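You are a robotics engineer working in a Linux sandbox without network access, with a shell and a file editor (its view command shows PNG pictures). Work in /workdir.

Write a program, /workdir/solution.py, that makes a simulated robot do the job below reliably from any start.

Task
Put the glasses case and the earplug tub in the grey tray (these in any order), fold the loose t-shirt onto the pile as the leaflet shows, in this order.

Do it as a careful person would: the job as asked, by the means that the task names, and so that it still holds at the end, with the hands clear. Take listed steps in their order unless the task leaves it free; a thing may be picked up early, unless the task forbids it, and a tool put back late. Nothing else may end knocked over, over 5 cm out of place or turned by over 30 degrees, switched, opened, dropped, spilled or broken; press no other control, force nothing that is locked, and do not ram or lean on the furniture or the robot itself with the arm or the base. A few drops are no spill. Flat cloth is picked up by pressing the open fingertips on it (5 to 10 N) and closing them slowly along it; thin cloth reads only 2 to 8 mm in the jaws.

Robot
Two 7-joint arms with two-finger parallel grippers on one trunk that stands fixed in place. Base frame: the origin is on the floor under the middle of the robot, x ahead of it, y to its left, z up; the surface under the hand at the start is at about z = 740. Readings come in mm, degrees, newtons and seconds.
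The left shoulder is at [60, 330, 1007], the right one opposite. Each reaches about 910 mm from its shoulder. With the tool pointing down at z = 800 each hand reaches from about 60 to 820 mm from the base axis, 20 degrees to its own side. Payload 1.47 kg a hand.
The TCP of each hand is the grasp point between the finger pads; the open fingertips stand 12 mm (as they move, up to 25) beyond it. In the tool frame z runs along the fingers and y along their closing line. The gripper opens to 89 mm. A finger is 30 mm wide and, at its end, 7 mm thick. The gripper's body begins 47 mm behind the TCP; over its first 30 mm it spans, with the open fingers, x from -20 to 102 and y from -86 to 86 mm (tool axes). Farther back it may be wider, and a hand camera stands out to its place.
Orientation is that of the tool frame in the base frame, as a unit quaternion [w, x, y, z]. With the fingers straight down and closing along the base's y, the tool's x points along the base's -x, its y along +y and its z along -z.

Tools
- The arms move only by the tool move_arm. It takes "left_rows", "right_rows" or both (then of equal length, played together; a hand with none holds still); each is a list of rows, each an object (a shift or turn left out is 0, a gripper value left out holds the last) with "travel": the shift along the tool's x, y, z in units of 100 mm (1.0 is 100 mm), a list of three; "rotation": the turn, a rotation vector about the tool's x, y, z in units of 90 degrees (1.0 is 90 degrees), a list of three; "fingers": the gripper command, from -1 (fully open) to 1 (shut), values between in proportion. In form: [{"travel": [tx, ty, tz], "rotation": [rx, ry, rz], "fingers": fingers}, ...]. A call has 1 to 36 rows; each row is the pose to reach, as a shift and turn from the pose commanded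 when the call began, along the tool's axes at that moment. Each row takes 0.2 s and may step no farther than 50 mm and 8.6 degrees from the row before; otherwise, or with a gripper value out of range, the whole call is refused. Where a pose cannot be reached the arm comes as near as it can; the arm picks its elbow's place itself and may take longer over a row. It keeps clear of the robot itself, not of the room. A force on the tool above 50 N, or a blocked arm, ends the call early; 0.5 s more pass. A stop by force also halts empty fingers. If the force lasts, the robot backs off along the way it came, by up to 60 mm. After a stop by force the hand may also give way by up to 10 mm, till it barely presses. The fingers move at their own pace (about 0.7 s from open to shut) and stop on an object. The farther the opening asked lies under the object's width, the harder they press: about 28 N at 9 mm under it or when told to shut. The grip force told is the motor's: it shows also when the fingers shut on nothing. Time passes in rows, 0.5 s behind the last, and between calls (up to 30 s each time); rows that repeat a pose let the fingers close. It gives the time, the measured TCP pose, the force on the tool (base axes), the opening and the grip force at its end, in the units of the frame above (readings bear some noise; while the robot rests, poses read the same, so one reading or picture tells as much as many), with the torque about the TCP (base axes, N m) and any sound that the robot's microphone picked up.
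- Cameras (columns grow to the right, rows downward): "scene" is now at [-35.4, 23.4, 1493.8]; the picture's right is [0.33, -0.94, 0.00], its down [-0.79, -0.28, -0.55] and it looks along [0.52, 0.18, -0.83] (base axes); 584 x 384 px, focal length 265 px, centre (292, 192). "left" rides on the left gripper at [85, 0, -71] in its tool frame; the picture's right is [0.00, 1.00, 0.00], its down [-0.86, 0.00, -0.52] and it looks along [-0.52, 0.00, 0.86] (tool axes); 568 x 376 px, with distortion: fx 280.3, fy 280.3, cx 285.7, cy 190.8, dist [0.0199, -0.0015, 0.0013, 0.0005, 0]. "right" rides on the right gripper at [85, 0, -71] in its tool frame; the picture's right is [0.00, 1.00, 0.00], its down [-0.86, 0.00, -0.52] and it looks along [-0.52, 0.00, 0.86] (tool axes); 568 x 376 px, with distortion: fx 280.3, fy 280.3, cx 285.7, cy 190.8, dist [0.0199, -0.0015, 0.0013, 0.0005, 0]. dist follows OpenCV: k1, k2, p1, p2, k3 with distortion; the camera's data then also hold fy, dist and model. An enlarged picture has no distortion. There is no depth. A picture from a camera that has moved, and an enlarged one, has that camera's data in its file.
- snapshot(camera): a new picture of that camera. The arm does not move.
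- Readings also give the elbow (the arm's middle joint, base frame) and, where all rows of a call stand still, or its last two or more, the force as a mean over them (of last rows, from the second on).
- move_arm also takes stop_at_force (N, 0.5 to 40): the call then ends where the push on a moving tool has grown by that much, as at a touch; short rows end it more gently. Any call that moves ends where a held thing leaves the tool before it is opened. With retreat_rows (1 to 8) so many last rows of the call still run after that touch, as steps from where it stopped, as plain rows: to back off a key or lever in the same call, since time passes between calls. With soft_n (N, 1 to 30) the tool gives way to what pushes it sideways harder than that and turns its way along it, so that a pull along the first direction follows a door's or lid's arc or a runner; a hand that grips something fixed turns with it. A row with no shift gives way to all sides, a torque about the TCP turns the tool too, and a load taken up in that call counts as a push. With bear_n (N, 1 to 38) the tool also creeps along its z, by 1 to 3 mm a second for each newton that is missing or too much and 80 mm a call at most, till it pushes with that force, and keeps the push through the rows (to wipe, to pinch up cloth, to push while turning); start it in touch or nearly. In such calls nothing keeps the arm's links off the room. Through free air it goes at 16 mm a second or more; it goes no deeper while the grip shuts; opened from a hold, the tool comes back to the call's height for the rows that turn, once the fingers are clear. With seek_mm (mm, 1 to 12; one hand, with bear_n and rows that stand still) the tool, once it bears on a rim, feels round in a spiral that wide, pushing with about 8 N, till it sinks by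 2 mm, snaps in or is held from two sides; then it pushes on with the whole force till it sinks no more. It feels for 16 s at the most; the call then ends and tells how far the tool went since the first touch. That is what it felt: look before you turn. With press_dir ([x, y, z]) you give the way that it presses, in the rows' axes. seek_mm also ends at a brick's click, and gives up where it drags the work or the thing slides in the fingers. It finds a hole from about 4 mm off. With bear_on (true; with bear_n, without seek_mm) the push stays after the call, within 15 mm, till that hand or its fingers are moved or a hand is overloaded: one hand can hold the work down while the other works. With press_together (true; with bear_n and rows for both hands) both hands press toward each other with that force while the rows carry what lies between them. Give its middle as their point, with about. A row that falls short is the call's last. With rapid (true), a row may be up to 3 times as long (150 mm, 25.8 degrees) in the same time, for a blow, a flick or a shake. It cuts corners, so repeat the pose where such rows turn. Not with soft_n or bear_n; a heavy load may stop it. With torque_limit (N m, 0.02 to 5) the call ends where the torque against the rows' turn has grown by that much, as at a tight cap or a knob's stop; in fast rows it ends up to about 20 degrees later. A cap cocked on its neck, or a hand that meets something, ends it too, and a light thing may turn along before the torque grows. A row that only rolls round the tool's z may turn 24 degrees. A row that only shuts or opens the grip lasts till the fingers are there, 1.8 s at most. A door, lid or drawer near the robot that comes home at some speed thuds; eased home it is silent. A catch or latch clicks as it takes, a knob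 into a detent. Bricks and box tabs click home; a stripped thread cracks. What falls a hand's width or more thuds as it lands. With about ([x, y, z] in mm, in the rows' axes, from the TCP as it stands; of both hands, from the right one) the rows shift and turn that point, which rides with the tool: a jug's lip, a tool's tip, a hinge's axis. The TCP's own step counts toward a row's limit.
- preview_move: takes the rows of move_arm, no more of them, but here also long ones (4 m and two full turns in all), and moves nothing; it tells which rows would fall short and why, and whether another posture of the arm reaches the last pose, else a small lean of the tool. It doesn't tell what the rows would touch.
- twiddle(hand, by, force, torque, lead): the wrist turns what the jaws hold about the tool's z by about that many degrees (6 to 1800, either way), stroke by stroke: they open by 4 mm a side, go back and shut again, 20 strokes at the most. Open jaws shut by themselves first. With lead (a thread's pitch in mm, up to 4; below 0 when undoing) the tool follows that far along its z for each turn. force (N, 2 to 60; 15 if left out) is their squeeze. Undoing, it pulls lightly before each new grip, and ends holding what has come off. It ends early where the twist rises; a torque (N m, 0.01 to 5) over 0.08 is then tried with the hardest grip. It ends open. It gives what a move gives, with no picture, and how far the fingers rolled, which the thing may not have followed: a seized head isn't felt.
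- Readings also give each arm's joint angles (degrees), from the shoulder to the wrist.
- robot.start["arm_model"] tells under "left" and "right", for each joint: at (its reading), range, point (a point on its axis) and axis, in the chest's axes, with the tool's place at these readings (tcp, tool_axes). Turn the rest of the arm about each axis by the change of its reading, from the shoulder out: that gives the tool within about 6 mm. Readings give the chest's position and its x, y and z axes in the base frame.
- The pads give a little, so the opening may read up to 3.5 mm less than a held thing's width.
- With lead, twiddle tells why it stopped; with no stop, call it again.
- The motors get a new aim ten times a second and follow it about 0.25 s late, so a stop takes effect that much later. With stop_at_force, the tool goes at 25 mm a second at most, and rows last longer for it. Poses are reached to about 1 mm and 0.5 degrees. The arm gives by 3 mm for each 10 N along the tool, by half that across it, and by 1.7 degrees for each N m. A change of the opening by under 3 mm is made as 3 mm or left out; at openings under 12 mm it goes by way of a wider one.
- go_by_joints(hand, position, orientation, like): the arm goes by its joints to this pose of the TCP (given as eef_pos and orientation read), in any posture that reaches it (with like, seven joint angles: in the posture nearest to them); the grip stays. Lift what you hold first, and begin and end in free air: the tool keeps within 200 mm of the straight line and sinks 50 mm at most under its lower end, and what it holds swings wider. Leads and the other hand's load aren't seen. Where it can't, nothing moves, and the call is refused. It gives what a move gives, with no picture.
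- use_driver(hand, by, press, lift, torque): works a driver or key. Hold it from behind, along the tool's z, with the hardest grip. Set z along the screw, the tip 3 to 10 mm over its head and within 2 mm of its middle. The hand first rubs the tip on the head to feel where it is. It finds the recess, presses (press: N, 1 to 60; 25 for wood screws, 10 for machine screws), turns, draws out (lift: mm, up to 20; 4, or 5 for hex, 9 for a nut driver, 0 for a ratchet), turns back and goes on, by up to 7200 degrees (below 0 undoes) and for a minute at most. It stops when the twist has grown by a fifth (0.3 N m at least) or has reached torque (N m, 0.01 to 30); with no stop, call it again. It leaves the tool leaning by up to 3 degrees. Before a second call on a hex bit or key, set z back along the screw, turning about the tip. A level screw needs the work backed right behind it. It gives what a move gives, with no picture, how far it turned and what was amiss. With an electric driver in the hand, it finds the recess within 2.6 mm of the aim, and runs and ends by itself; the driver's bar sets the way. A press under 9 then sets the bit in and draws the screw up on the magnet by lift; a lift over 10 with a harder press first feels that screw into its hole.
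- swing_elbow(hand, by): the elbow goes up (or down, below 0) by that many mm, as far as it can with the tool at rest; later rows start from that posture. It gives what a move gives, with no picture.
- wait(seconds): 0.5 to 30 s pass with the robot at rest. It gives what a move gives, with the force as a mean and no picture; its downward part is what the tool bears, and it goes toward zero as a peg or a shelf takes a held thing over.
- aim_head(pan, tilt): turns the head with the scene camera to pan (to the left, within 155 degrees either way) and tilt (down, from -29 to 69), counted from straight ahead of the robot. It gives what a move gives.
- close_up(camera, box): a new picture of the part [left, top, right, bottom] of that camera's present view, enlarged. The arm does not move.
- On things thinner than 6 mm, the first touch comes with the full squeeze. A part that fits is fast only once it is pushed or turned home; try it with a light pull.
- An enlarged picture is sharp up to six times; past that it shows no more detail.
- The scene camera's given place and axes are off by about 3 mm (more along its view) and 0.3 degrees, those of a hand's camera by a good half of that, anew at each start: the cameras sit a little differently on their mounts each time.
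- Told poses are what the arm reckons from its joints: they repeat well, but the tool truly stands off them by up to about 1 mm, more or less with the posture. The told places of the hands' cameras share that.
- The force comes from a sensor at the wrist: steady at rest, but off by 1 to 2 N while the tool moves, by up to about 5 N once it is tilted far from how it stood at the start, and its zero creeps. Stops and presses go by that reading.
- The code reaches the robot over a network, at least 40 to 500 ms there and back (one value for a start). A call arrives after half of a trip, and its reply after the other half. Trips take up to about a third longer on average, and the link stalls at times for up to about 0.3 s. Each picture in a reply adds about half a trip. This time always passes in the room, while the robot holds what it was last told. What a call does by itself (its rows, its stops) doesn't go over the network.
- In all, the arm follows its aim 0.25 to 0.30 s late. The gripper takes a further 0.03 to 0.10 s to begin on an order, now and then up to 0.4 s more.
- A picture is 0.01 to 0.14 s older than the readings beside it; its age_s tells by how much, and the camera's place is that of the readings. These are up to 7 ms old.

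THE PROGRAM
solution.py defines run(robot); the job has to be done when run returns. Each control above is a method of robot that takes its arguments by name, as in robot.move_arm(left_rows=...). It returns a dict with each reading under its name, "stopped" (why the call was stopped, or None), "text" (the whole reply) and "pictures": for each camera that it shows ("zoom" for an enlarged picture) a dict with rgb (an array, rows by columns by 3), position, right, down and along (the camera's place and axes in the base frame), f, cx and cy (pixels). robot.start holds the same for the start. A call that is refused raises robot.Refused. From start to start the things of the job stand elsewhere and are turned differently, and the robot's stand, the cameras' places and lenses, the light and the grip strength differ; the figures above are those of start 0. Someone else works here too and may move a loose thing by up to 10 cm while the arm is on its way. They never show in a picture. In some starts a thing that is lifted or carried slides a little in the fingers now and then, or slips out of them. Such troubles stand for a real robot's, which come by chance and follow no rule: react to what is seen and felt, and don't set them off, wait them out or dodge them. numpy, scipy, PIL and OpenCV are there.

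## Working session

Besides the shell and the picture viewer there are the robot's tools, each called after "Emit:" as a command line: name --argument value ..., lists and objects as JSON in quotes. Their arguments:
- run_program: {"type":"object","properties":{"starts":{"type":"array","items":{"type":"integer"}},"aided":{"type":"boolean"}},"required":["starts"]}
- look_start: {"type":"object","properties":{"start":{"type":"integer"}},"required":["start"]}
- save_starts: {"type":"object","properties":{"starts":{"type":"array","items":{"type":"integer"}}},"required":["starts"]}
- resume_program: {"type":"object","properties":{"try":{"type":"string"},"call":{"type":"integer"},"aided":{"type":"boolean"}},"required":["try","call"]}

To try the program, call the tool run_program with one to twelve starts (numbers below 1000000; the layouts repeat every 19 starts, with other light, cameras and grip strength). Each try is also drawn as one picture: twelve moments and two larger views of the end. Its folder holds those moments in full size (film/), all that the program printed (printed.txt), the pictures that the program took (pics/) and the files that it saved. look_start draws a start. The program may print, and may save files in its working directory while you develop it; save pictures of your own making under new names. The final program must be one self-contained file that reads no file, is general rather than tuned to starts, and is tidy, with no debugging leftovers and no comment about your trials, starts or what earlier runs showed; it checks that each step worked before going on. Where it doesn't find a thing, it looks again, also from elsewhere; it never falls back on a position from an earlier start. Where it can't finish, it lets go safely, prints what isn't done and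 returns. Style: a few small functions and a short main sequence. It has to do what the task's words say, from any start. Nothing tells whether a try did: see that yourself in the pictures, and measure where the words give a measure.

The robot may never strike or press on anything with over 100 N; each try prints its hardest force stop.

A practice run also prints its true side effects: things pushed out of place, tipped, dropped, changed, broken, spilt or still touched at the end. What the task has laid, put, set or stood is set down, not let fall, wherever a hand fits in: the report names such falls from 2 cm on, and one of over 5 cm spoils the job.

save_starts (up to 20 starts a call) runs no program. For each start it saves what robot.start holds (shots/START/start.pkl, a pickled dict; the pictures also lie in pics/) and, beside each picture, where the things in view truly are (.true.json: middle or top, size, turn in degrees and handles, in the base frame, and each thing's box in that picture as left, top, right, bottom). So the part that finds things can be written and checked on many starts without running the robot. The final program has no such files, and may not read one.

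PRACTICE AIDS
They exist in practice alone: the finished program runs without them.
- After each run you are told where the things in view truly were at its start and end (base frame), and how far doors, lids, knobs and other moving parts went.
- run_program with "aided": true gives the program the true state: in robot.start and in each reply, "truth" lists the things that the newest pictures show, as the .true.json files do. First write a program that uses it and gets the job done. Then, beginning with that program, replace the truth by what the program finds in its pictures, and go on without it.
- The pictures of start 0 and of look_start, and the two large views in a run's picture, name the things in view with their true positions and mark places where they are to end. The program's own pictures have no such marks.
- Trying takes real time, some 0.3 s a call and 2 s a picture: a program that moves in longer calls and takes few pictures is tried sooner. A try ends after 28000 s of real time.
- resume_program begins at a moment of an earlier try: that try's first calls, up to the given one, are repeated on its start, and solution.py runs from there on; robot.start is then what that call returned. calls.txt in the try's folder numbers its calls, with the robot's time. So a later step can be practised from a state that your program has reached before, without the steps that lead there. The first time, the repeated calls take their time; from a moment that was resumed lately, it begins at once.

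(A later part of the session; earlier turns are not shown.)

Emit:
run_program --starts '[0,1,2,13,17,5,3,8,4,6,10,14]' --aided true

```text
start 0: the program ran to its end; ended at 325 s after 169 calls; force stops 0; side effects: none; picture: runs/030_start0/film.png
truly, at the start (base frame, mm): glasses case middle [378.0, -100.0, 799.0], turned -78.0 degrees; grey tray inside top [718.0, -80.0, 744.0], turned -90.0 degrees; earplug tub middle [488.0, -80.0, 796.0], turned -90.0 degrees; orange work t-shirt middle [486.0, 316.0, 761.0], its own corners (two of the hem, then the upper outer ends) [[383.0, 340.0, 761.0], [433.0, 302.0, 759.0], [383.0, 331.0, 741.0], [348.0, 510.0, 741.0]], the middle of its top edge [558.0, 447.0, 741.0], 25% lying open; folded work t-shirt middle [452.0, -114.0, 769.0], turned -89.0 degrees; folded work t-shirt middle [469.0, -109.0, 749.0], turned -91.0 degrees
truly, at the end (base frame, mm): glasses case middle [714.0, -116.0, 764.0], turned -89.0 degrees; grey tray inside top [718.0, -80.0, 744.0], turned -90.0 degrees; earplug tub middle [715.0, -16.0, 761.0], turned -6.0 degrees; orange work t-shirt middle [513.0, 461.0, 745.0], its own corners (two of the hem, then the upper outer ends) [[696.0, 130.0, 742.0], [384.0, 96.0, 751.0], [511.0, 606.0, 756.0], [781.0, 623.0, 741.0]], the middle of its top edge [463.0, 765.0, 742.0], 76% lying open; folded work t-shirt middle [452.0, -114.0, 769.0], turned -89.0 degrees; folded work t-shirt middle [469.0, -109.0, 749.0], turned -91.0 degrees; grey tray middle [718.0, -80.0, 755.0], turned -90.0 degrees
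Beginning the shirt anew: an arm stopped short: stopped in row 1 (right hand): the arm was blocked (hand on something outside); the commanded pose is now the measured one.
rt 1479 calls 169

start 1: the program ran to its end; ended at 434 s after 233 calls; force stops 0; side effects: none; picture: runs/030_start1/film.png
truly, at the start (base frame, mm): glasses case middle [328.0, -250.0, 799.0], turned -78.0 degrees; grey tray inside top [668.0, -230.0, 744.0], turned -90.0 degrees; earplug tub middle [438.0, -230.0, 796.0], turned -90.0 degrees; orange work t-shirt middle [458.0, 262.0, 761.0], its own corners (two of the hem, then the upper outer ends) [[353.0, 258.0, 761.0], [410.0, 234.0, 759.0], [355.0, 250.0, 741.0], [274.0, 413.0, 741.0]], the middle of its top edge [493.0, 407.0, 741.0], 25% lying open; folded work t-shirt middle [402.0, -264.0, 769.0], turned -89.0 degrees; folded work t-shirt middle [419.0, -259.0, 749.0], turned -91.0 degrees; grey tray middle [668.0, -230.0, 755.0], turned -90.0 degrees
truly, at the end (base frame, mm): glasses case middle [671.0, -266.0, 764.0], turned -91.0 degrees; grey tray inside top [668.0, -230.0, 744.0], turned -90.0 degrees; earplug tub middle [671.0, -148.0, 761.0], turned -12.0 degrees; orange work t-shirt middle [359.0, -194.0, 787.0], its own corners (two of the hem, then the upper outer ends) [[410.0, -27.0, 742.0], [324.0, -73.0, 768.0], [390.0, -334.0, 781.0], [308.0, -164.0, 793.0]], the middle of its top edge [548.0, -232.0, 781.0], 30% lying open; folded work t-shirt middle [402.0, -264.0, 769.0], turned -89.0 degrees; folded work t-shirt middle [419.0, -259.0, 749.0], turned -91.0 degrees; grey tray middle [668.0, -230.0, 755.0], turned -90.0 degrees
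rt 2167 calls 233

start 2: the program ran to its end; ended at 377 s after 171 calls; force stops 0; side effects: none; picture: runs/030_start2/film.png
truly, at the start (base frame, mm): glasses case middle [478.0, -200.0, 799.0], turned -78.0 degrees; grey tray inside top [818.0, -180.0, 744.0], turned -90.0 degrees; earplug tub middle [588.0, -180.0, 796.0], turned -90.0 degrees; orange work t-shirt middle [664.0, 274.0, 761.0], its own corners (two of the hem, then the upper outer ends) [[560.0, 276.0, 761.0], [615.0, 249.0, 759.0], [561.0, 267.0, 741.0], [489.0, 434.0, 741.0]], the middle of its top edge [707.0, 418.0, 741.0], 25% lying open; folded work t-shirt middle [552.0, -214.0, 769.0], turned -89.0 degrees; folded work t-shirt middle [569.0, -209.0, 749.0], turned -91.0 degrees
truly, at the end (base frame, mm): glasses case middle [812.0, -216.0, 764.0], turned -90.0 degrees; grey tray inside top [818.0, -180.0, 744.0], turned -90.0 degrees; earplug tub middle [810.0, -92.0, 761.0], turned -12.0 degrees; orange work t-shirt middle [586.0, 427.0, 745.0], its own corners (two of the hem, then the upper outer ends) [[807.0, 101.0, 742.0], [467.0, 55.0, 748.0], [579.0, 553.0, 756.0], [766.0, 613.0, 741.0]], the middle of its top edge [524.0, 730.0, 742.0], 76% lying open; folded work t-shirt middle [552.0, -216.0, 769.0], turned -91.0 degrees; folded work t-shirt middle [569.0, -211.0, 749.0], turned -92.0 degrees
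Beginning the shirt anew: an arm stopped short: out of reach.
rt 1438 calls 171

start 13: the program ran to its end; ended at 417 s after 201 calls; force stops 0; side effects: none; picture: runs/030_start13/film.png
truly, at the start (base frame, mm): glasses case middle [428.0, -100.0, 799.0], turned -78.0 degrees; grey tray inside top [768.0, -80.0, 744.0], turned -90.0 degrees; earplug tub middle [538.0, -80.0, 796.0], turned -90.0 degrees; orange work t-shirt middle [578.0, 365.0, 761.0], its own corners (two of the hem, then the upper outer ends) [[476.0, 391.0, 761.0], [524.0, 352.0, 759.0], [476.0, 382.0, 741.0], [443.0, 562.0, 741.0]], the middle of its top edge [652.0, 495.0, 741.0], 25% lying open; folded work t-shirt middle [502.0, -114.0, 769.0], turned -89.0 degrees; folded work t-shirt middle [519.0, -109.0, 749.0], turned -91.0 degrees; grey tray middle [768.0, -80.0, 755.0], turned -90.0 degrees
truly, at the end (base frame, mm): glasses case middle [765.0, -114.0, 764.0], turned -91.0 degrees; grey tray inside top [769.0, -77.0, 744.0], turned -91.0 degrees; earplug tub middle [765.0, 8.0, 761.0], turned -13.0 degrees; orange work t-shirt middle [567.0, 252.0, 767.0], its own corners (two of the hem, then the upper outer ends) [[559.0, 345.0, 801.0], [646.0, 169.0, 773.0], [616.0, 223.0, 745.0], [599.0, 270.0, 758.0]], the middle of its top edge [638.0, 390.0, 742.0], 19% lying open; folded work t-shirt middle [502.0, -114.0, 769.0], turned -89.0 degrees; folded work t-shirt middle [519.0, -109.0, 749.0], turned -91.0 degrees
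Beginning the shirt anew: a hand holds no cloth.
rt 1892 calls 201

start 17: the program ran to its end; ended at 430 s after 234 calls; force stops 0; side effects: none; picture: runs/030_start17/film.png
truly, at the start (base frame, mm): glasses case middle [327.0, -91.0, 799.0], turned -78.0 degrees; grey tray inside top [668.0, -80.0, 744.0], turned -90.0 degrees; earplug tub middle [437.0, -71.0, 796.0], turned -90.0 degrees; orange work t-shirt middle [417.0, 388.0, 761.0], its own corners (two of the hem, then the upper outer ends) [[324.0, 437.0, 761.0], [362.0, 388.0, 759.0], [322.0, 428.0, 741.0], [333.0, 610.0, 741.0]], the middle of its top edge [520.0, 496.0, 741.0], 25% lying open; folded work t-shirt middle [400.0, -105.0, 769.0], turned -89.0 degrees; folded work t-shirt middle [418.0, -99.0, 749.0], turned -91.0 degrees; grey tray middle [668.0, -80.0, 755.0], turned -90.0 degrees
truly, at the end (base frame, mm): glasses case middle [668.0, -117.0, 764.0], turned -90.0 degrees; grey tray inside top [668.0, -81.0, 744.0], turned -90.0 degrees; earplug tub middle [669.0, 2.0, 761.0], turned -13.0 degrees; orange work t-shirt middle [348.0, -109.0, 793.0], its own corners (two of the hem, then the upper outer ends) [[487.0, -58.0, 788.0], [511.0, -175.0, 785.0], [336.0, -103.0, 792.0], [395.0, 1.0, 789.0]], the middle of its top edge [516.0, -77.0, 781.0], 26% lying open; folded work t-shirt middle [400.0, -105.0, 769.0], turned -89.0 degrees; folded work t-shirt middle [418.0, -99.0, 749.0], turned -91.0 degrees; grey tray middle [668.0, -81.0, 755.0], turned -90.0 degrees
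rt 2354 calls 234

start 5: the program ran to its end; ended at 488 s after 233 calls; force stops 0; side effects: none; picture: runs/030_start5/film.png
truly, at the start (base frame, mm): glasses case middle [377.0, -197.0, 799.0], turned -77.0 degrees; grey tray inside top [718.0, -180.0, 744.0], turned -90.0 degrees; earplug tub middle [487.0, -176.0, 796.0], turned -89.0 degrees; orange work t-shirt middle [536.0, 233.0, 761.0], its own corners (two of the hem, then the upper outer ends) [[438.0, 270.0, 761.0], [481.0, 226.0, 759.0], [437.0, 262.0, 741.0], [426.0, 444.0, 741.0]], the middle of its top edge [625.0, 354.0, 741.0], 25% lying open; folded work t-shirt middle [451.0, -210.0, 769.0], turned -88.0 degrees; folded work t-shirt middle [468.0, -204.0, 749.0], turned -91.0 degrees; grey tray middle [718.0, -180.0, 755.0], turned -90.0 degrees
truly, at the end (base frame, mm): glasses case middle [716.0, -216.0, 764.0], turned -91.0 degrees; grey tray inside top [718.0, -180.0, 744.0], turned -90.0 degrees; earplug tub middle [717.0, -95.0, 761.0], turned -12.0 degrees; orange work t-shirt middle [431.0, -213.0, 793.0], its own corners (two of the hem, then the upper outer ends) [[579.0, -125.0, 815.0], [594.0, -290.0, 810.0], [445.0, -210.0, 786.0], [494.0, -135.0, 793.0]], the middle of its top edge [523.0, -201.0, 803.0], 26% lying open; folded work t-shirt middle [451.0, -210.0, 769.0], turned -88.0 degrees; folded work t-shirt middle [468.0, -204.0, 749.0], turned -91.0 degrees; grey tray middle [718.0, -180.0, 755.0], turned -90.0 degrees
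rt 2315 calls 233

start 3: the program ran to its end; ended at 428 s after 232 calls; force stops 0; side effects: none; picture: runs/030_start3/film.png
truly, at the start (base frame, mm): glasses case middle [378.0, -250.0, 799.0], turned -78.0 degrees; grey tray inside top [718.0, -230.0, 744.0], turned -90.0 degrees; earplug tub middle [488.0, -230.0, 796.0], turned -90.0 degrees; orange work t-shirt middle [500.0, 237.0, 761.0], its own corners (two of the hem, then the upper outer ends) [[409.0, 288.0, 761.0], [445.0, 238.0, 759.0], [406.0, 280.0, 741.0], [422.0, 461.0, 741.0]], the middle of its top edge [606.0, 343.0, 741.0], 25% lying open; folded work t-shirt middle [452.0, -264.0, 769.0], turned -89.0 degrees; folded work t-shirt middle [469.0, -259.0, 749.0], turned -91.0 degrees; grey tray middle [718.0, -230.0, 755.0], turned -90.0 degrees
truly, at the end (base frame, mm): glasses case middle [719.0, -267.0, 764.0], turned -90.0 degrees; grey tray inside top [718.0, -230.0, 744.0], turned -90.0 degrees; earplug tub middle [719.0, -148.0, 761.0], turned -12.0 degrees; orange work t-shirt middle [373.0, -278.0, 795.0], its own corners (two of the hem, then the upper outer ends) [[220.0, -328.0, 660.0], [571.0, -372.0, 789.0], [369.0, -296.0, 812.0], [334.0, -125.0, 764.0]], the middle of its top edge [554.0, -249.0, 781.0], 27% lying open; folded work t-shirt middle [452.0, -264.0, 769.0], turned -89.0 degrees; folded work t-shirt middle [469.0, -259.0, 749.0], turned -91.0 degrees; grey tray middle [718.0, -230.0, 755.0], turned -90.0 degrees
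rt 2145 calls 232

start 8: the program ran to its end; ended at 441 s after 248 calls; force stops 0; side effects: none; picture: runs/030_start8/film.png
truly, at the start (base frame, mm): glasses case middle [328.0, -248.0, 799.0], turned -78.0 degrees; grey tray inside top [668.0, -230.0, 744.0], turned -90.0 degrees; earplug tub middle [438.0, -228.0, 796.0], turned -90.0 degrees; orange work t-shirt middle [462.0, 264.0, 761.0], its own corners (two of the hem, then the upper outer ends) [[357.0, 268.0, 761.0], [412.0, 240.0, 759.0], [358.0, 260.0, 741.0], [290.0, 428.0, 741.0]], the middle of its top edge [508.0, 406.0, 741.0], 25% lying open; folded work t-shirt middle [401.0, -262.0, 769.0], turned -89.0 degrees; folded work t-shirt middle [419.0, -257.0, 749.0], turned -91.0 degrees; grey tray middle [668.0, -230.0, 755.0], turned -90.0 degrees
truly, at the end (base frame, mm): glasses case middle [668.0, -263.0, 764.0], turned -90.0 degrees; grey tray inside top [668.0, -230.0, 744.0], turned -90.0 degrees; earplug tub middle [666.0, -145.0, 761.0], turned -11.0 degrees; orange work t-shirt middle [305.0, -269.0, 785.0], its own corners (two of the hem, then the upper outer ends) [[517.0, -123.0, 793.0], [347.0, -174.0, 802.0], [331.0, -346.0, 813.0], [197.0, -299.0, 609.0]], the middle of its top edge [383.0, -414.0, 782.0], 25% lying open; folded work t-shirt middle [404.0, -262.0, 769.0], turned -89.0 degrees; folded work t-shirt middle [419.0, -257.0, 749.0], turned -91.0 degrees; grey tray middle [668.0, -230.0, 755.0], turned -90.0 degrees
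rt 2243 calls 248

start 4: the program ran to its end; ended at 443 s after 241 calls; force stops 0; side effects: none; picture: runs/030_start4/film.png
truly, at the start (base frame, mm): glasses case middle [328.0, -200.0, 799.0], turned -78.0 degrees; grey tray inside top [668.0, -180.0, 744.0], turned -90.0 degrees; earplug tub middle [438.0, -180.0, 796.0], turned -90.0 degrees; orange work t-shirt middle [438.0, 301.0, 761.0], its own corners (two of the hem, then the upper outer ends) [[339.0, 336.0, 761.0], [383.0, 293.0, 759.0], [338.0, 327.0, 741.0], [321.0, 508.0, 741.0]], the middle of its top edge [524.0, 424.0, 741.0], 25% lying open; folded work t-shirt middle [402.0, -214.0, 769.0], turned -89.0 degrees; folded work t-shirt middle [419.0, -209.0, 749.0], turned -91.0 degrees
truly, at the end (base frame, mm): glasses case middle [666.0, -216.0, 764.0], turned -90.0 degrees; grey tray inside top [668.0, -180.0, 744.0], turned -90.0 degrees; earplug tub middle [668.0, -95.0, 761.0], turned -12.0 degrees; orange work t-shirt middle [396.0, -220.0, 792.0], its own corners (two of the hem, then the upper outer ends) [[544.0, -119.0, 792.0], [548.0, -260.0, 788.0], [389.0, -237.0, 784.0], [454.0, -112.0, 789.0]], the middle of its top edge [504.0, -221.0, 799.0], 28% lying open; folded work t-shirt middle [402.0, -214.0, 769.0], turned -89.0 degrees; folded work t-shirt middle [419.0, -209.0, 749.0], turned -91.0 degrees; grey tray middle [668.0, -180.0, 755.0], turned -90.0 degrees; t-shirt leaflet middle [839.0, -235.0, 873.0], turned -90.0 degrees
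rt 2366 calls 241

start 6: the program ran to its end; ended at 459 s after 248 calls; force stops 0; side effects: none; picture: runs/030_start6/film.png
truly, at the start (base frame, mm): glasses case middle [427.0, -228.0, 799.0], turned -77.0 degrees; grey tray inside top [768.0, -230.0, 744.0], turned -90.0 degrees; earplug tub middle [537.0, -207.0, 796.0], turned -89.0 degrees; orange work t-shirt middle [487.0, 246.0, 761.0], its own corners (two of the hem, then the upper outer ends) [[387.0, 279.0, 761.0], [432.0, 237.0, 759.0], [386.0, 271.0, 741.0], [367.0, 452.0, 741.0]], the middle of its top edge [571.0, 370.0, 741.0], 25% lying open; folded work t-shirt middle [501.0, -241.0, 769.0], turned -88.0 degrees; folded work t-shirt middle [518.0, -235.0, 749.0], turned -91.0 degrees
truly, at the end (base frame, mm): glasses case middle [766.0, -269.0, 764.0], turned -90.0 degrees; grey tray inside top [768.0, -230.0, 744.0], turned -90.0 degrees; earplug tub middle [765.0, -148.0, 761.0], turned -85.0 degrees; orange work t-shirt middle [460.0, -233.0, 793.0], its own corners (two of the hem, then the upper outer ends) [[614.0, -130.0, 816.0], [597.0, -323.0, 781.0], [448.0, -247.0, 785.0], [522.0, -115.0, 793.0]], the middle of its top edge [589.0, -234.0, 781.0], 28% lying open; folded work t-shirt middle [501.0, -241.0, 769.0], turned -88.0 degrees; grey tray middle [768.0, -230.0, 755.0], turned -90.0 degrees
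rt 2489 calls 248

start 10: the program ran to its end; ended at 442 s after 219 calls; force stops 0; side effects: work tee is still touched; picture: runs/030_start10/film.png
truly, at the start (base frame, mm): glasses case middle [428.0, -250.0, 799.0], turned -78.0 degrees; grey tray inside top [768.0, -230.0, 744.0], turned -90.0 degrees; earplug tub middle [538.0, -230.0, 796.0], turned -90.0 degrees; orange work t-shirt middle [532.0, 211.0, 761.0], its own corners (two of the hem, then the upper outer ends) [[427.0, 216.0, 761.0], [482.0, 188.0, 759.0], [428.0, 208.0, 741.0], [362.0, 377.0, 741.0]], the middle of its top edge [580.0, 353.0, 741.0], 25% lying open; folded work t-shirt middle [502.0, -264.0, 769.0], turned -89.0 degrees; folded work t-shirt middle [519.0, -259.0, 749.0], turned -91.0 degrees
truly, at the end (base frame, mm): earplug tub middle [766.0, -148.0, 761.0], turned -14.0 degrees; orange work t-shirt middle [437.0, 122.0, 759.0], its own corners (two of the hem, then the upper outer ends) [[526.0, 217.0, 854.0], [376.0, 214.0, 773.0], [476.0, 186.0, 757.0], [493.0, 203.0, 777.0]], the middle of its top edge [399.0, 270.0, 742.0], 25% lying open
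Beginning the shirt anew: a hand holds no cloth.
EXC Setback('an arm stopped short: out of reach')
rt 2256 calls 219

start 14: the program ran to its end; ended at 451 s after 254 calls; force stops 0; side effects: none; picture: runs/030_start14/film.png
truly, at the start (base frame, mm): glasses case middle [328.0, -150.0, 799.0], turned -78.0 degrees; grey tray inside top [668.0, -130.0, 744.0], turned -90.0 degrees; earplug tub middle [438.0, -130.0, 796.0], turned -90.0 degrees; orange work t-shirt middle [465.0, 343.0, 761.0], its own corners (two of the hem, then the upper outer ends) [[360.0, 343.0, 761.0], [417.0, 317.0, 759.0], [362.0, 335.0, 741.0], [288.0, 501.0, 741.0]], the middle of its top edge [507.0, 487.0, 741.0], 25% lying open; folded work t-shirt middle [402.0, -164.0, 769.0], turned -89.0 degrees; folded work t-shirt middle [419.0, -159.0, 749.0], turned -91.0 degrees; grey tray middle [668.0, -130.0, 755.0], turned -90.0 degrees
truly, at the end (base frame, mm): glasses case middle [667.0, -168.0, 764.0], turned -91.0 degrees; grey tray inside top [668.0, -130.0, 744.0], turned -90.0 degrees; earplug tub middle [668.0, -46.0, 761.0], turned -12.0 degrees; orange work t-shirt middle [383.0, -91.0, 792.0], its own corners (two of the hem, then the upper outer ends) [[504.0, -6.0, 742.0], [346.0, 13.0, 748.0], [407.0, -143.0, 783.0], [354.0, -93.0, 786.0]], the middle of its top edge [480.0, -164.0, 792.0], 25% lying open; folded work t-shirt middle [402.0, -164.0, 769.0], turned -89.0 degrees; folded work t-shirt middle [419.0, -159.0, 749.0], turned -91.0 degrees; grey tray middle [668.0, -130.0, 755.0], turned -90.0 degrees
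rt 2408 calls 254
```

```bash
cd /workdir; ls; ls dev dev/src runs | head -120; wc -l dev/src/*.py
```

```text
dev
pics
runs
shots
solution.py
start0
dev:
build.py
hand.py
kin.py
lg.py
lib0.py
pics.py
relief.py
src
src_027
src_028
src_029
stages.py
t_vis.py
tops.py
variants.py
vis.py
widths.py
zooms.py

dev/src:
a_head.py
b_vision.py
c_motion.py
d_tray.py
e_shirt.py
z_dev.py

runs:
002_start0
003_start0
004_start0
005_start0
006_start0
007_start0
008_start0
009_start0
010_start0
011_start0
012_start0
013_start0
014_start0
015_start0
016_start1
016_start2
016_start3
017_start0
018_start0
019_start0
020_start0
021_start0
022_start0
023_start0
024_start0
024_start1
024_start10
024_start13
024_start14
024_start17
024_start2
024_start3
024_start4
024_start5
024_start6
024_start8
025_start0
025_start1
025_start13
025_start17
025_start2
025_start5
026_start0
026_start1
026_start13
026_start17
026_start2
026_start5
027_start0
027_start1
027_start13
027_start17
027_start2
027_start3
027_start5
027_start8
028_start0
028_start1
028_start13
028_start17
028_start2
028_start3
028_start4
028_start5
028_start6
028_start8
029_start0
029_start1
029_start10
029_start13
029_start14
029_start17
029_start2
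029_start3
029_start4
029_start5
029_start6
029_start8
030_start0
030_start1
030_start10
030_start13
030_start14
030_start17
030_start2
030_start3
030_start4
030_start5
030_start6
030_start8
   51 dev/src/a_head.py
  215 dev/src/b_vision.py
  185 dev/src/c_motion.py
   93 dev/src/d_tray.py
  289 dev/src/e_shirt.py
   76 dev/src/z_dev.py
  909 total
```

```bash
cd /workdir; cat dev/src/e_shirt.py
```

```text
# ---------------------------------------------------------------- handling cloth

DIAGONAL = 745.0  # from a sleeve's tip to the opposite corner of the hem, as held in the fingers
HALF_WIDTH = PILE_WIDTH / 2
FOLD = 133.0  # from the shirt's middle line to a folded side, which spreads a little later on
GATHERED = 18.0  # how much cloth a pinch takes in from either side


def drape(length, height, friction=0.35):
    """How far from under the hand the end of a cloth lies that trails over the table from that height."""
    hanging = np.linspace(0, length - 1, 400)
    pull = friction * (length - hanging)
    return np.interp(height, np.hypot(pull, hanging) - pull, length - hanging + pull * np.arcsinh(hanging / pull))


def bench_of(pile):
    """Frame at the near right corner of the folding place: left of the pile and not too near the shoulders."""
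    return Frame(np.clip(pile.at((15 - PILE_LENGTH / 2, HALF_WIDTH)), (300, -5), (375, 100)), 0)


def survey(arms, pile):
    """Parks the hands; returns an enlarged scene picture of the folding place and the shirt's mask in it."""
    def find(scene):
        picture = arms.zoom(scene, pile, (-220, 420), (HALF_WIDTH, 1080))
        mask = cloth_mask(picture, pile)
        return (picture, mask) if area(mask) > 15000 else None

    return search(arms, find, "loose shirt")


def over(hand, point, z, heading):
    """An aim at a point of the table; far out it leans, and only so that both fingertips stay level."""
    out = outward(hand, point)
    if np.linalg.norm(point - SHOULDERS[hand][:2]) > 700:
        heading = np.clip(heading, out - 45, out + 45)
    return in_reach(hand, aim(point, z, heading), nearest_turn(heading, out, 180), margin=4)


def look_closely(arms, pile, spots):
    """Holds each hand over its (point, heading); returns the cloth that its camera sees around that point."""
    if len(spots) > 1 and np.linalg.norm(spots[LEFT][0] - spots[RIGHT][0]) < 180:
        raise Setback("the cloth is too narrow for both hands")
    low = {hand: over(hand, point, TABLE_Z, heading) for hand, (point, heading) in spots.items()}
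    arms.move({hand: low[hand] + np.r_[leaned(low[hand][4:]).apply([0, 0, 130])[0], 0, 0, 0] for hand in spots})
    return {hand: cloth_mask(arms.look(hand), pile, point) for hand, (point, _) in spots.items()}


def pinch(arms, spots, opening=42, z=TABLE_Z):
    """Presses the open fingertips on the cloth at each hand's (point, heading) and closes them slowly."""
    low = {hand: over(hand, point, z + 9, heading) for hand, (point, heading) in spots.items()}
    arms.openings.update(dict.fromkeys(spots, opening))
    arms.move({hand: low[hand] + 60 * UP for hand in spots}, low)
    arms.fingers(spots, opening, rows=7, bear_n=8)
    arms.fingers(spots, 0, rows=3)


def let_go(arms, away, slide=18):
    """Opens the hands and lifts each off the cloth, a little toward its direction so that the pinched edge falls flat."""
    arms.fingers(away, 40)
    arms.move({hand: arms.aims[hand] + [*(slide * unit(away[hand])), 35, 0, 0, 0] for hand in away}, step=15)
    arms.rise(away, TABLE_Z + 150)


def put_down(arms, pile):
    """After a setback: lays what a hand still holds on the folding place, and lets go."""
    holders = [hand for hand in HANDS if arms.has_cloth(hand)][:1]
    others = [hand for hand in HANDS if hand not in holders]
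    arms.fingers(others, 40)
    arms.rise(others, TABLE_Z + 150)
    arms.move({hand: PARKED[hand] for hand in others})
    for hand in holders:
        arms.rise([hand], TABLE_Z + 300)
        arms.move(*[{hand: aim(bench_of(pile).at((220, y)), TABLE_Z + h, 20)} for y, h in ((150, 600), (330, 40))])
        let_go(arms, {hand: 90})


# ---------------------------------------------------------------- the leaflet's steps

def trail(arms, pile, direction):
    """Hangs the shirt from its outermost corner in a direction and trails it over the table to the left."""
    bench = bench_of(pile)
    tip = corner(survey(arms, pile)[1], direction)
    heading = nearest_turn(tip.angle, outward(LEFT, tip.origin), 180)
    tip = corner(look_closely(arms, pile, {LEFT: (tip.origin, heading)})[LEFT], tip.angle + 180)
    pinch(arms, {LEFT: (tip.at((22, 0)), heading)})
    arms.rise([LEFT], TABLE_Z + 250)
    arms.move(*[{LEFT: aim(bench.at((215, 60 + drape(800, h))), TABLE_Z + h, 0)} for h in (830, 780, 720, 620, 480, 330)], step=35)


def stretch_out(arms, pile):
    """Takes the trailing end in the right hand, and lays the shirt down stretched between the hands."""
    bench = bench_of(pile)
    tip = corner(cloth_mask(arms.look("scene"), pile), -90)
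    tip = corner(look_closely(arms, pile, {RIGHT: (tip.origin, 90)})[RIGHT], -90)
    lengths = np.arange(400, 800, 5)
    length = np.interp(np.linalg.norm(arms.tip(LEFT)[:2] - tip.origin), [drape(n, 330) for n in lengths], lengths)
    pinch(arms, {RIGHT: (tip.at((22, 0)), 90)})
    arms.rise([RIGHT], TABLE_Z + 120)
    span = min(length - 25, 715)
    arms.move(*[{LEFT: drawn_in(LEFT, aim(bench.at((x, 50 + span)), TABLE_Z + h, -90)),
                 RIGHT: drawn_in(RIGHT, aim(bench.at((x, 50)), TABLE_Z + h, 90))}
                for x, h in [(400, 480)] + [(455 - drape(430, h), h) for h in (430, 340, 240, 140, 35)]], step=40)
    let_go(arms, {LEFT: 120, RIGHT: 180})


def abreast(bench, span, left, right, turned=90):
    """Aims for both hands, span apart along the table's edge, each given as (ahead of the bench, height, lean)."""
    return {hand: drawn_in(hand, aim(bench.at((x, y)), TABLE_Z + h, heading, (lean, 0)))
            for hand, (x, h, lean), y, heading in ((LEFT, left, 690, 90), (RIGHT, right, 690 - span, turned))}


def turn_over(arms, pile, shirt):
    """Hangs the shirt from its far shoulder and hem corner, and lays it on its other face with that side folded in."""
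    bench, heading, grip = bench_of(pile), shirt.angle + 180, (49, V["u"])
    seen = look_closely(arms, pile, {LEFT: (shirt.at(grip), heading), RIGHT: (shirt.at(HEM - 35), heading)})
    shoulder, _ = fit_outline(seen[LEFT], trace(NECK + (8, -20), NECK, SHOULDER, (3 * SHOULDER + SLEEVE) / 4), [shirt])
    grips = {LEFT: shoulder.at(grip), RIGHT: corner(seen[RIGHT], shirt.angle + 35).at((22, 0))}
    pinch(arms, {hand: (grips[hand], heading) for hand in HANDS}, opening=2 * GATHERED)
    span = V["span"]
    arms.move({LEFT: aim(bench.at((340, 620)), TABLE_Z + 210, 65), RIGHT: aim(bench.at((140, 90)), TABLE_Z + 230, 90)})
    path = [(545, 525, 45), (535, 490, 45), (465, 455, 40), (400, 375, 35), (320, 330, 30), (200, 230, 25), (110, 130, 25), (65, 50, 25), (55, 20, 25), (30, 13, 25)]
    if V["near"] == "b":
        hem = [(545, 595, 30), (535, 560, 30), (465, 525, 30), (400, 445, 25), (320, 400, 20), (200, 300, 15), (110, 200, 5), (V["over"], 110, 0), (V["over"] + 15, 65, -10), (85, 20, -20)]
        arms.move(abreast(bench, span - 4, (400, 540, 35), (400, 610, 25)),
                  *[abreast(bench, span - 4, *pair) for pair in zip(path, hem)], step=40)
        let_go(arms, {LEFT: 170, RIGHT: 0}, 28)
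        return
    arms.move(*[abreast(bench, span, point, point) for point in [(200, 540, 20), (40, 540, 0), (55, 380, 0)] +
                [(55 + drape(340, h), h, 0) for h in (320, 250, 170, 90, 20)]], step=40)
    let_go(arms, {RIGHT: 0})
    flap = HEM[1] - FOLD - 5
    released = arms.aims[RIGHT][:2]
    mask = look_closely(arms, pile, {RIGHT: (released - (60, 0), 0)})[RIGHT]
    tip = corner(mask, -45).origin
    ring = GRID[mask & near(tip, flap + 3) & ~near(tip, flap - 3)]
    edge = ring[np.argmin(ring[:, 1])]
    _log("  repinch", released, tip, edge)
    pinch(arms, {RIGHT: (edge + (0, 8), 0)}, opening=50)
    span = arms.aims[LEFT][1] - arms.aims[RIGHT][1] - 8
    arms.move(*[abreast(bench, span, point, point, 0) for point in [(330, 120, 0), (330, 535, 30)] + path], step=40)
    let_go(arms, {LEFT: 170, RIGHT: -135}, 28)


def spread_face_down(arms, pile):
    """Step 1, with the near side of step 2: returns the shirt's frame and mask."""
    direction = 145
    for _ in range(4):
        trail(arms, pile, direction)
        stretch_out(arms, pile)
        picture, mask = survey(arms, pile)
        shirt, direction = find_shirt(mask), 0
        if shirt is not None:
            break
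    else:
        raise Setback("the shirt does not spread out")
    for _ in range(1 if print_contrast(picture, shirt, TABLE_Z + 4) > 0.18 else 2):
        turn_over(arms, pile, shirt)
        mask = survey(arms, pile)[1]
        shirt = find_shirt(mask)
        if shirt is None:
            raise Setback("the shirt does not lie flat")
    return shirt, mask


def fold_far_side(arms, pile, shirt, mask):
    """Step 2: takes the far side by the sleeve and the hem's corner and folds it in, to the width of the pile."""
    along, across = shirt.local(GRID[mask]).T
    stations = np.arange(100, 660, 50)
    near_side = np.polyfit(stations, [across[np.abs(along - v) < 20].min() for v in stations], 1)
    heading, out = shirt.angle + 180, V["far_u"]
    edge = np.interp(out, (SHOULDER[1], SLEEVE[1]), (SHOULDER[0], SLEEVE[0]))
    seen = look_closely(arms, pile, {LEFT: (shirt.at((edge, out)), heading), RIGHT: (shirt.at(HEM), heading)})
    along, across = shirt.local(GRID[seen[LEFT]]).T
    grips = {LEFT: np.array([along[np.abs(across - out) < 4].min() + 20, out]),
             RIGHT: shirt.local(corner(seen[RIGHT], shirt.angle + 35).origin) - (20, 8)}
    pinch(arms, {hand: (shirt.at(grips[hand]), heading) for hand in HANDS}, opening=2 * GATHERED)
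    _log("  near_side", np.polyval(near_side, [100, 660]), grips)

    def swung(hand, out, up):
        v, u = grips[hand] + (V["taut"] * (-0.7 if hand == LEFT else 0.3), -GATHERED)
        fold = np.clip(2 * FOLD + np.polyval(near_side, v), FOLD - 20, FOLD + 20)
        flap = u - fold - V["take"]
        return aim(shirt.at((v, fold + out * flap)), TABLE_Z + 16 + up * flap, heading, (10 * (1 - out), 0))

    arms.move(*[{hand: swung(hand, *point) for hand in HANDS}
                for point in ((0.95, 0.45), (0.5, 0.8), (-0.1, 0.9), (-0.6, 0.6), (-0.8, 0.15), (-1, 0))], step=25)
    let_go(arms, dict.fromkeys(HANDS, 180))


def measure_strip(arms, pile, length):
    """Checks that the shirt lies as a strip of that length and the pile's width; returns its frame and mask."""
    mask = survey(arms, pile)[1]
    strip, long, wide = bounding_box(mask)
    strip = Frame(strip.origin, nearest_turn(strip.angle, -90, 90))
    stereo(arms, "strip" if length > 500 else "packet", LEFT, strip.origin + (65, 20 if length > 500 else 0), 0, 1100)
    _log("  size", round(long), round(wide))
    if abs(long - length) > 80 or abs(wide - PILE_WIDTH) > 80:
        raise Setback(f"the folded shirt measures {long:.0f} by {wide:.0f}")
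    return strip, mask


def side_by_side(middle, z, heading, span, splay=0):
    """Aims for both hands on a line from the right one to the left one; their cameras face along it, but for a splay."""
    offset = span / 2 * unit(heading)
    return {LEFT: aim(middle + offset, z, heading - splay), RIGHT: aim(middle - offset, z, heading + splay)}


def fold_hem(arms, pile):
    """Step 3: draws the strip within reach of both hands and lays its hem up to the collar."""
    strip, mask = measure_strip(arms, pile, HEM[0])
    heading, sides = strip.angle + 90, {LEFT: 1, RIGHT: -1}
    seen = look_closely(arms, pile, {hand: (end_point(mask, strip, sides[hand]), heading) for hand in HANDS})
    grips = {hand: end_point(seen[hand], strip, sides[hand]) - V["hem_deep"] * unit(strip.angle) for hand in HANDS}
    pinch(arms, {hand: (grips[hand], heading) for hand in HANDS}, opening=48)
    span = np.linalg.norm(grips[LEFT] - grips[RIGHT]) + V["hem_taut"]
    goal = np.array([bench_of(pile).origin[0] + FOLD + 8, max(pile.origin[1] + HALF_WIDTH + PILE_LENGTH, 335)])
    arms.move(side_by_side((grips[LEFT] + grips[RIGHT]) / 2, TABLE_Z + 90, heading, span),
              *[side_by_side(goal - (0, v), TABLE_Z + h, 0, span) for v, h in ((600, 220), (340, 310))], step=35)
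    cloth = GRID[cloth_mask(arms.look(LEFT), pile)]
    shoulders = cloth[cloth[:, 1] > cloth[:, 1].max() - 90, 0]
    collar = np.array([(shoulders.min() + shoulders.max()) / 2, cloth[:, 1].max()])
    _log("  collar", collar - goal, np.ptp(shoulders))
    collar = Frame(collar, bearing(goal - (0, 450) - collar))
    arms.move(*[side_by_side(collar.at((V["reach"] + back, 0)), TABLE_Z + h, collar.angle + 90, span)
                for back, h in ((170, 260), (85, 165), (45, 80), (30, 34), (0, 25))], step=35)
    let_go(arms, dict.fromkeys(HANDS, collar.angle + 180), 25)


def lay_on_pile(arms, pile):
    """Step 4: lifts the packet by its shoulders, and draws it onto the pile over the near end, which turns it over."""
    packet, mask = measure_strip(arms, pile, PILE_LENGTH)
    heading, splay = packet.angle + 90, 45
    turns, slants = {LEFT: heading - splay, RIGHT: heading + splay}, {LEFT: heading + 47, RIGHT: heading + 133}
    seen = look_closely(arms, pile, {hand: (corner(mask, slants[hand]).origin, turns[hand]) for hand in HANDS})
    grips = {hand: corner(seen[hand], slants[hand]).origin - V["deep"] * unit(slants[hand]) for hand in HANDS}
    pinch(arms, {hand: (grips[hand], turns[hand]) for hand in HANDS}, V["wide"])
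    middle, span = (grips[LEFT] + grips[RIGHT]) / 2, np.linalg.norm(grips[LEFT] - grips[RIGHT]) - V["narrow"]
    along = packet.local(GRID[mask])[:, 0]
    hanging, end = along.max() - packet.local(middle)[0] - 0.35 * V["wide"], -np.ptp(along) / 2 - 5
    arms.move(*[side_by_side(middle + back * unit(packet.angle), TABLE_Z + h, heading, span, splay * max(share, V["rev"]))
                for back, h, share in ((20, 110, 1), (110, 260, 0.5), (200, hanging + 90, 0))], step=35)
    _log("  hanging", hanging, span)

    def laying(x, h):
        return side_by_side(pile.at((end + x, 0)), PILE_Z + h, pile.angle + 90, span,
                            splay * (1 if V["rev"] > 0 else V["rev"] * max(1 - h / hanging, 0)))

    arms.move(side_by_side(pile.at((-90, 130)), PILE_Z + hanging + 55, heading + 55, span, splay * max(V["rev"], 0)),
              laying(-30, hanging + 45), step=30)
    arms.zoom(arms.look("scene"), pile, (-240, 260), (-200, 200))
    arms.move(laying(-30, hanging - 25), *[laying(drape(hanging, h, 0.6) - 25, h) for h in hanging * np.array([0.85, 0.7, 0.5, 0.3, 0.12])],
              laying(hanging, V["low"]), step=20)
    arms.zoom(arms.look("scene"), pile, (-240, 260), (-200, 200))
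    let_go(arms, dict.fromkeys(HANDS, 0), 22)


def stereo(arms, name, hand, point, heading, z=1030):
    _log("  stereo", name, _N[0])
    for dx, dy in ((-40, -40), (-40, 40), (40, 40), (40, -40)):
        arms.move({hand: aim(point + (dx, dy), z, heading)})
        arms.look(hand)
    arms.move(HOME)


def fold_shirt(arms, pile):
    """Folds the shirt onto the pile, beginning anew after a setback."""
    for _ in range(1):
        try:
            fold_far_side(arms, pile, *spread_face_down(arms, pile))
            fold_hem(arms, pile)
            lay_on_pile(arms, pile)
            return True
        except Setback as setback:
            print(f"Beginning the shirt anew: {setback}.")
            put_down(arms, pile)
    return False


def run(robot):
    arms = Arms(robot)
    arms.straighten_up()
    pile = locate_pile(arms)
    for thing in (TUB, CASE):
        stow(arms, thing, pile)
    fold_shirt(arms, pile)
    search(arms, lambda scene: arms.zoom(scene, pile, (-240, 260), (-220, 220)), "pile")
    stereo(arms, "pile", RIGHT, pile.at((0, 60)), 90, 1040)
```

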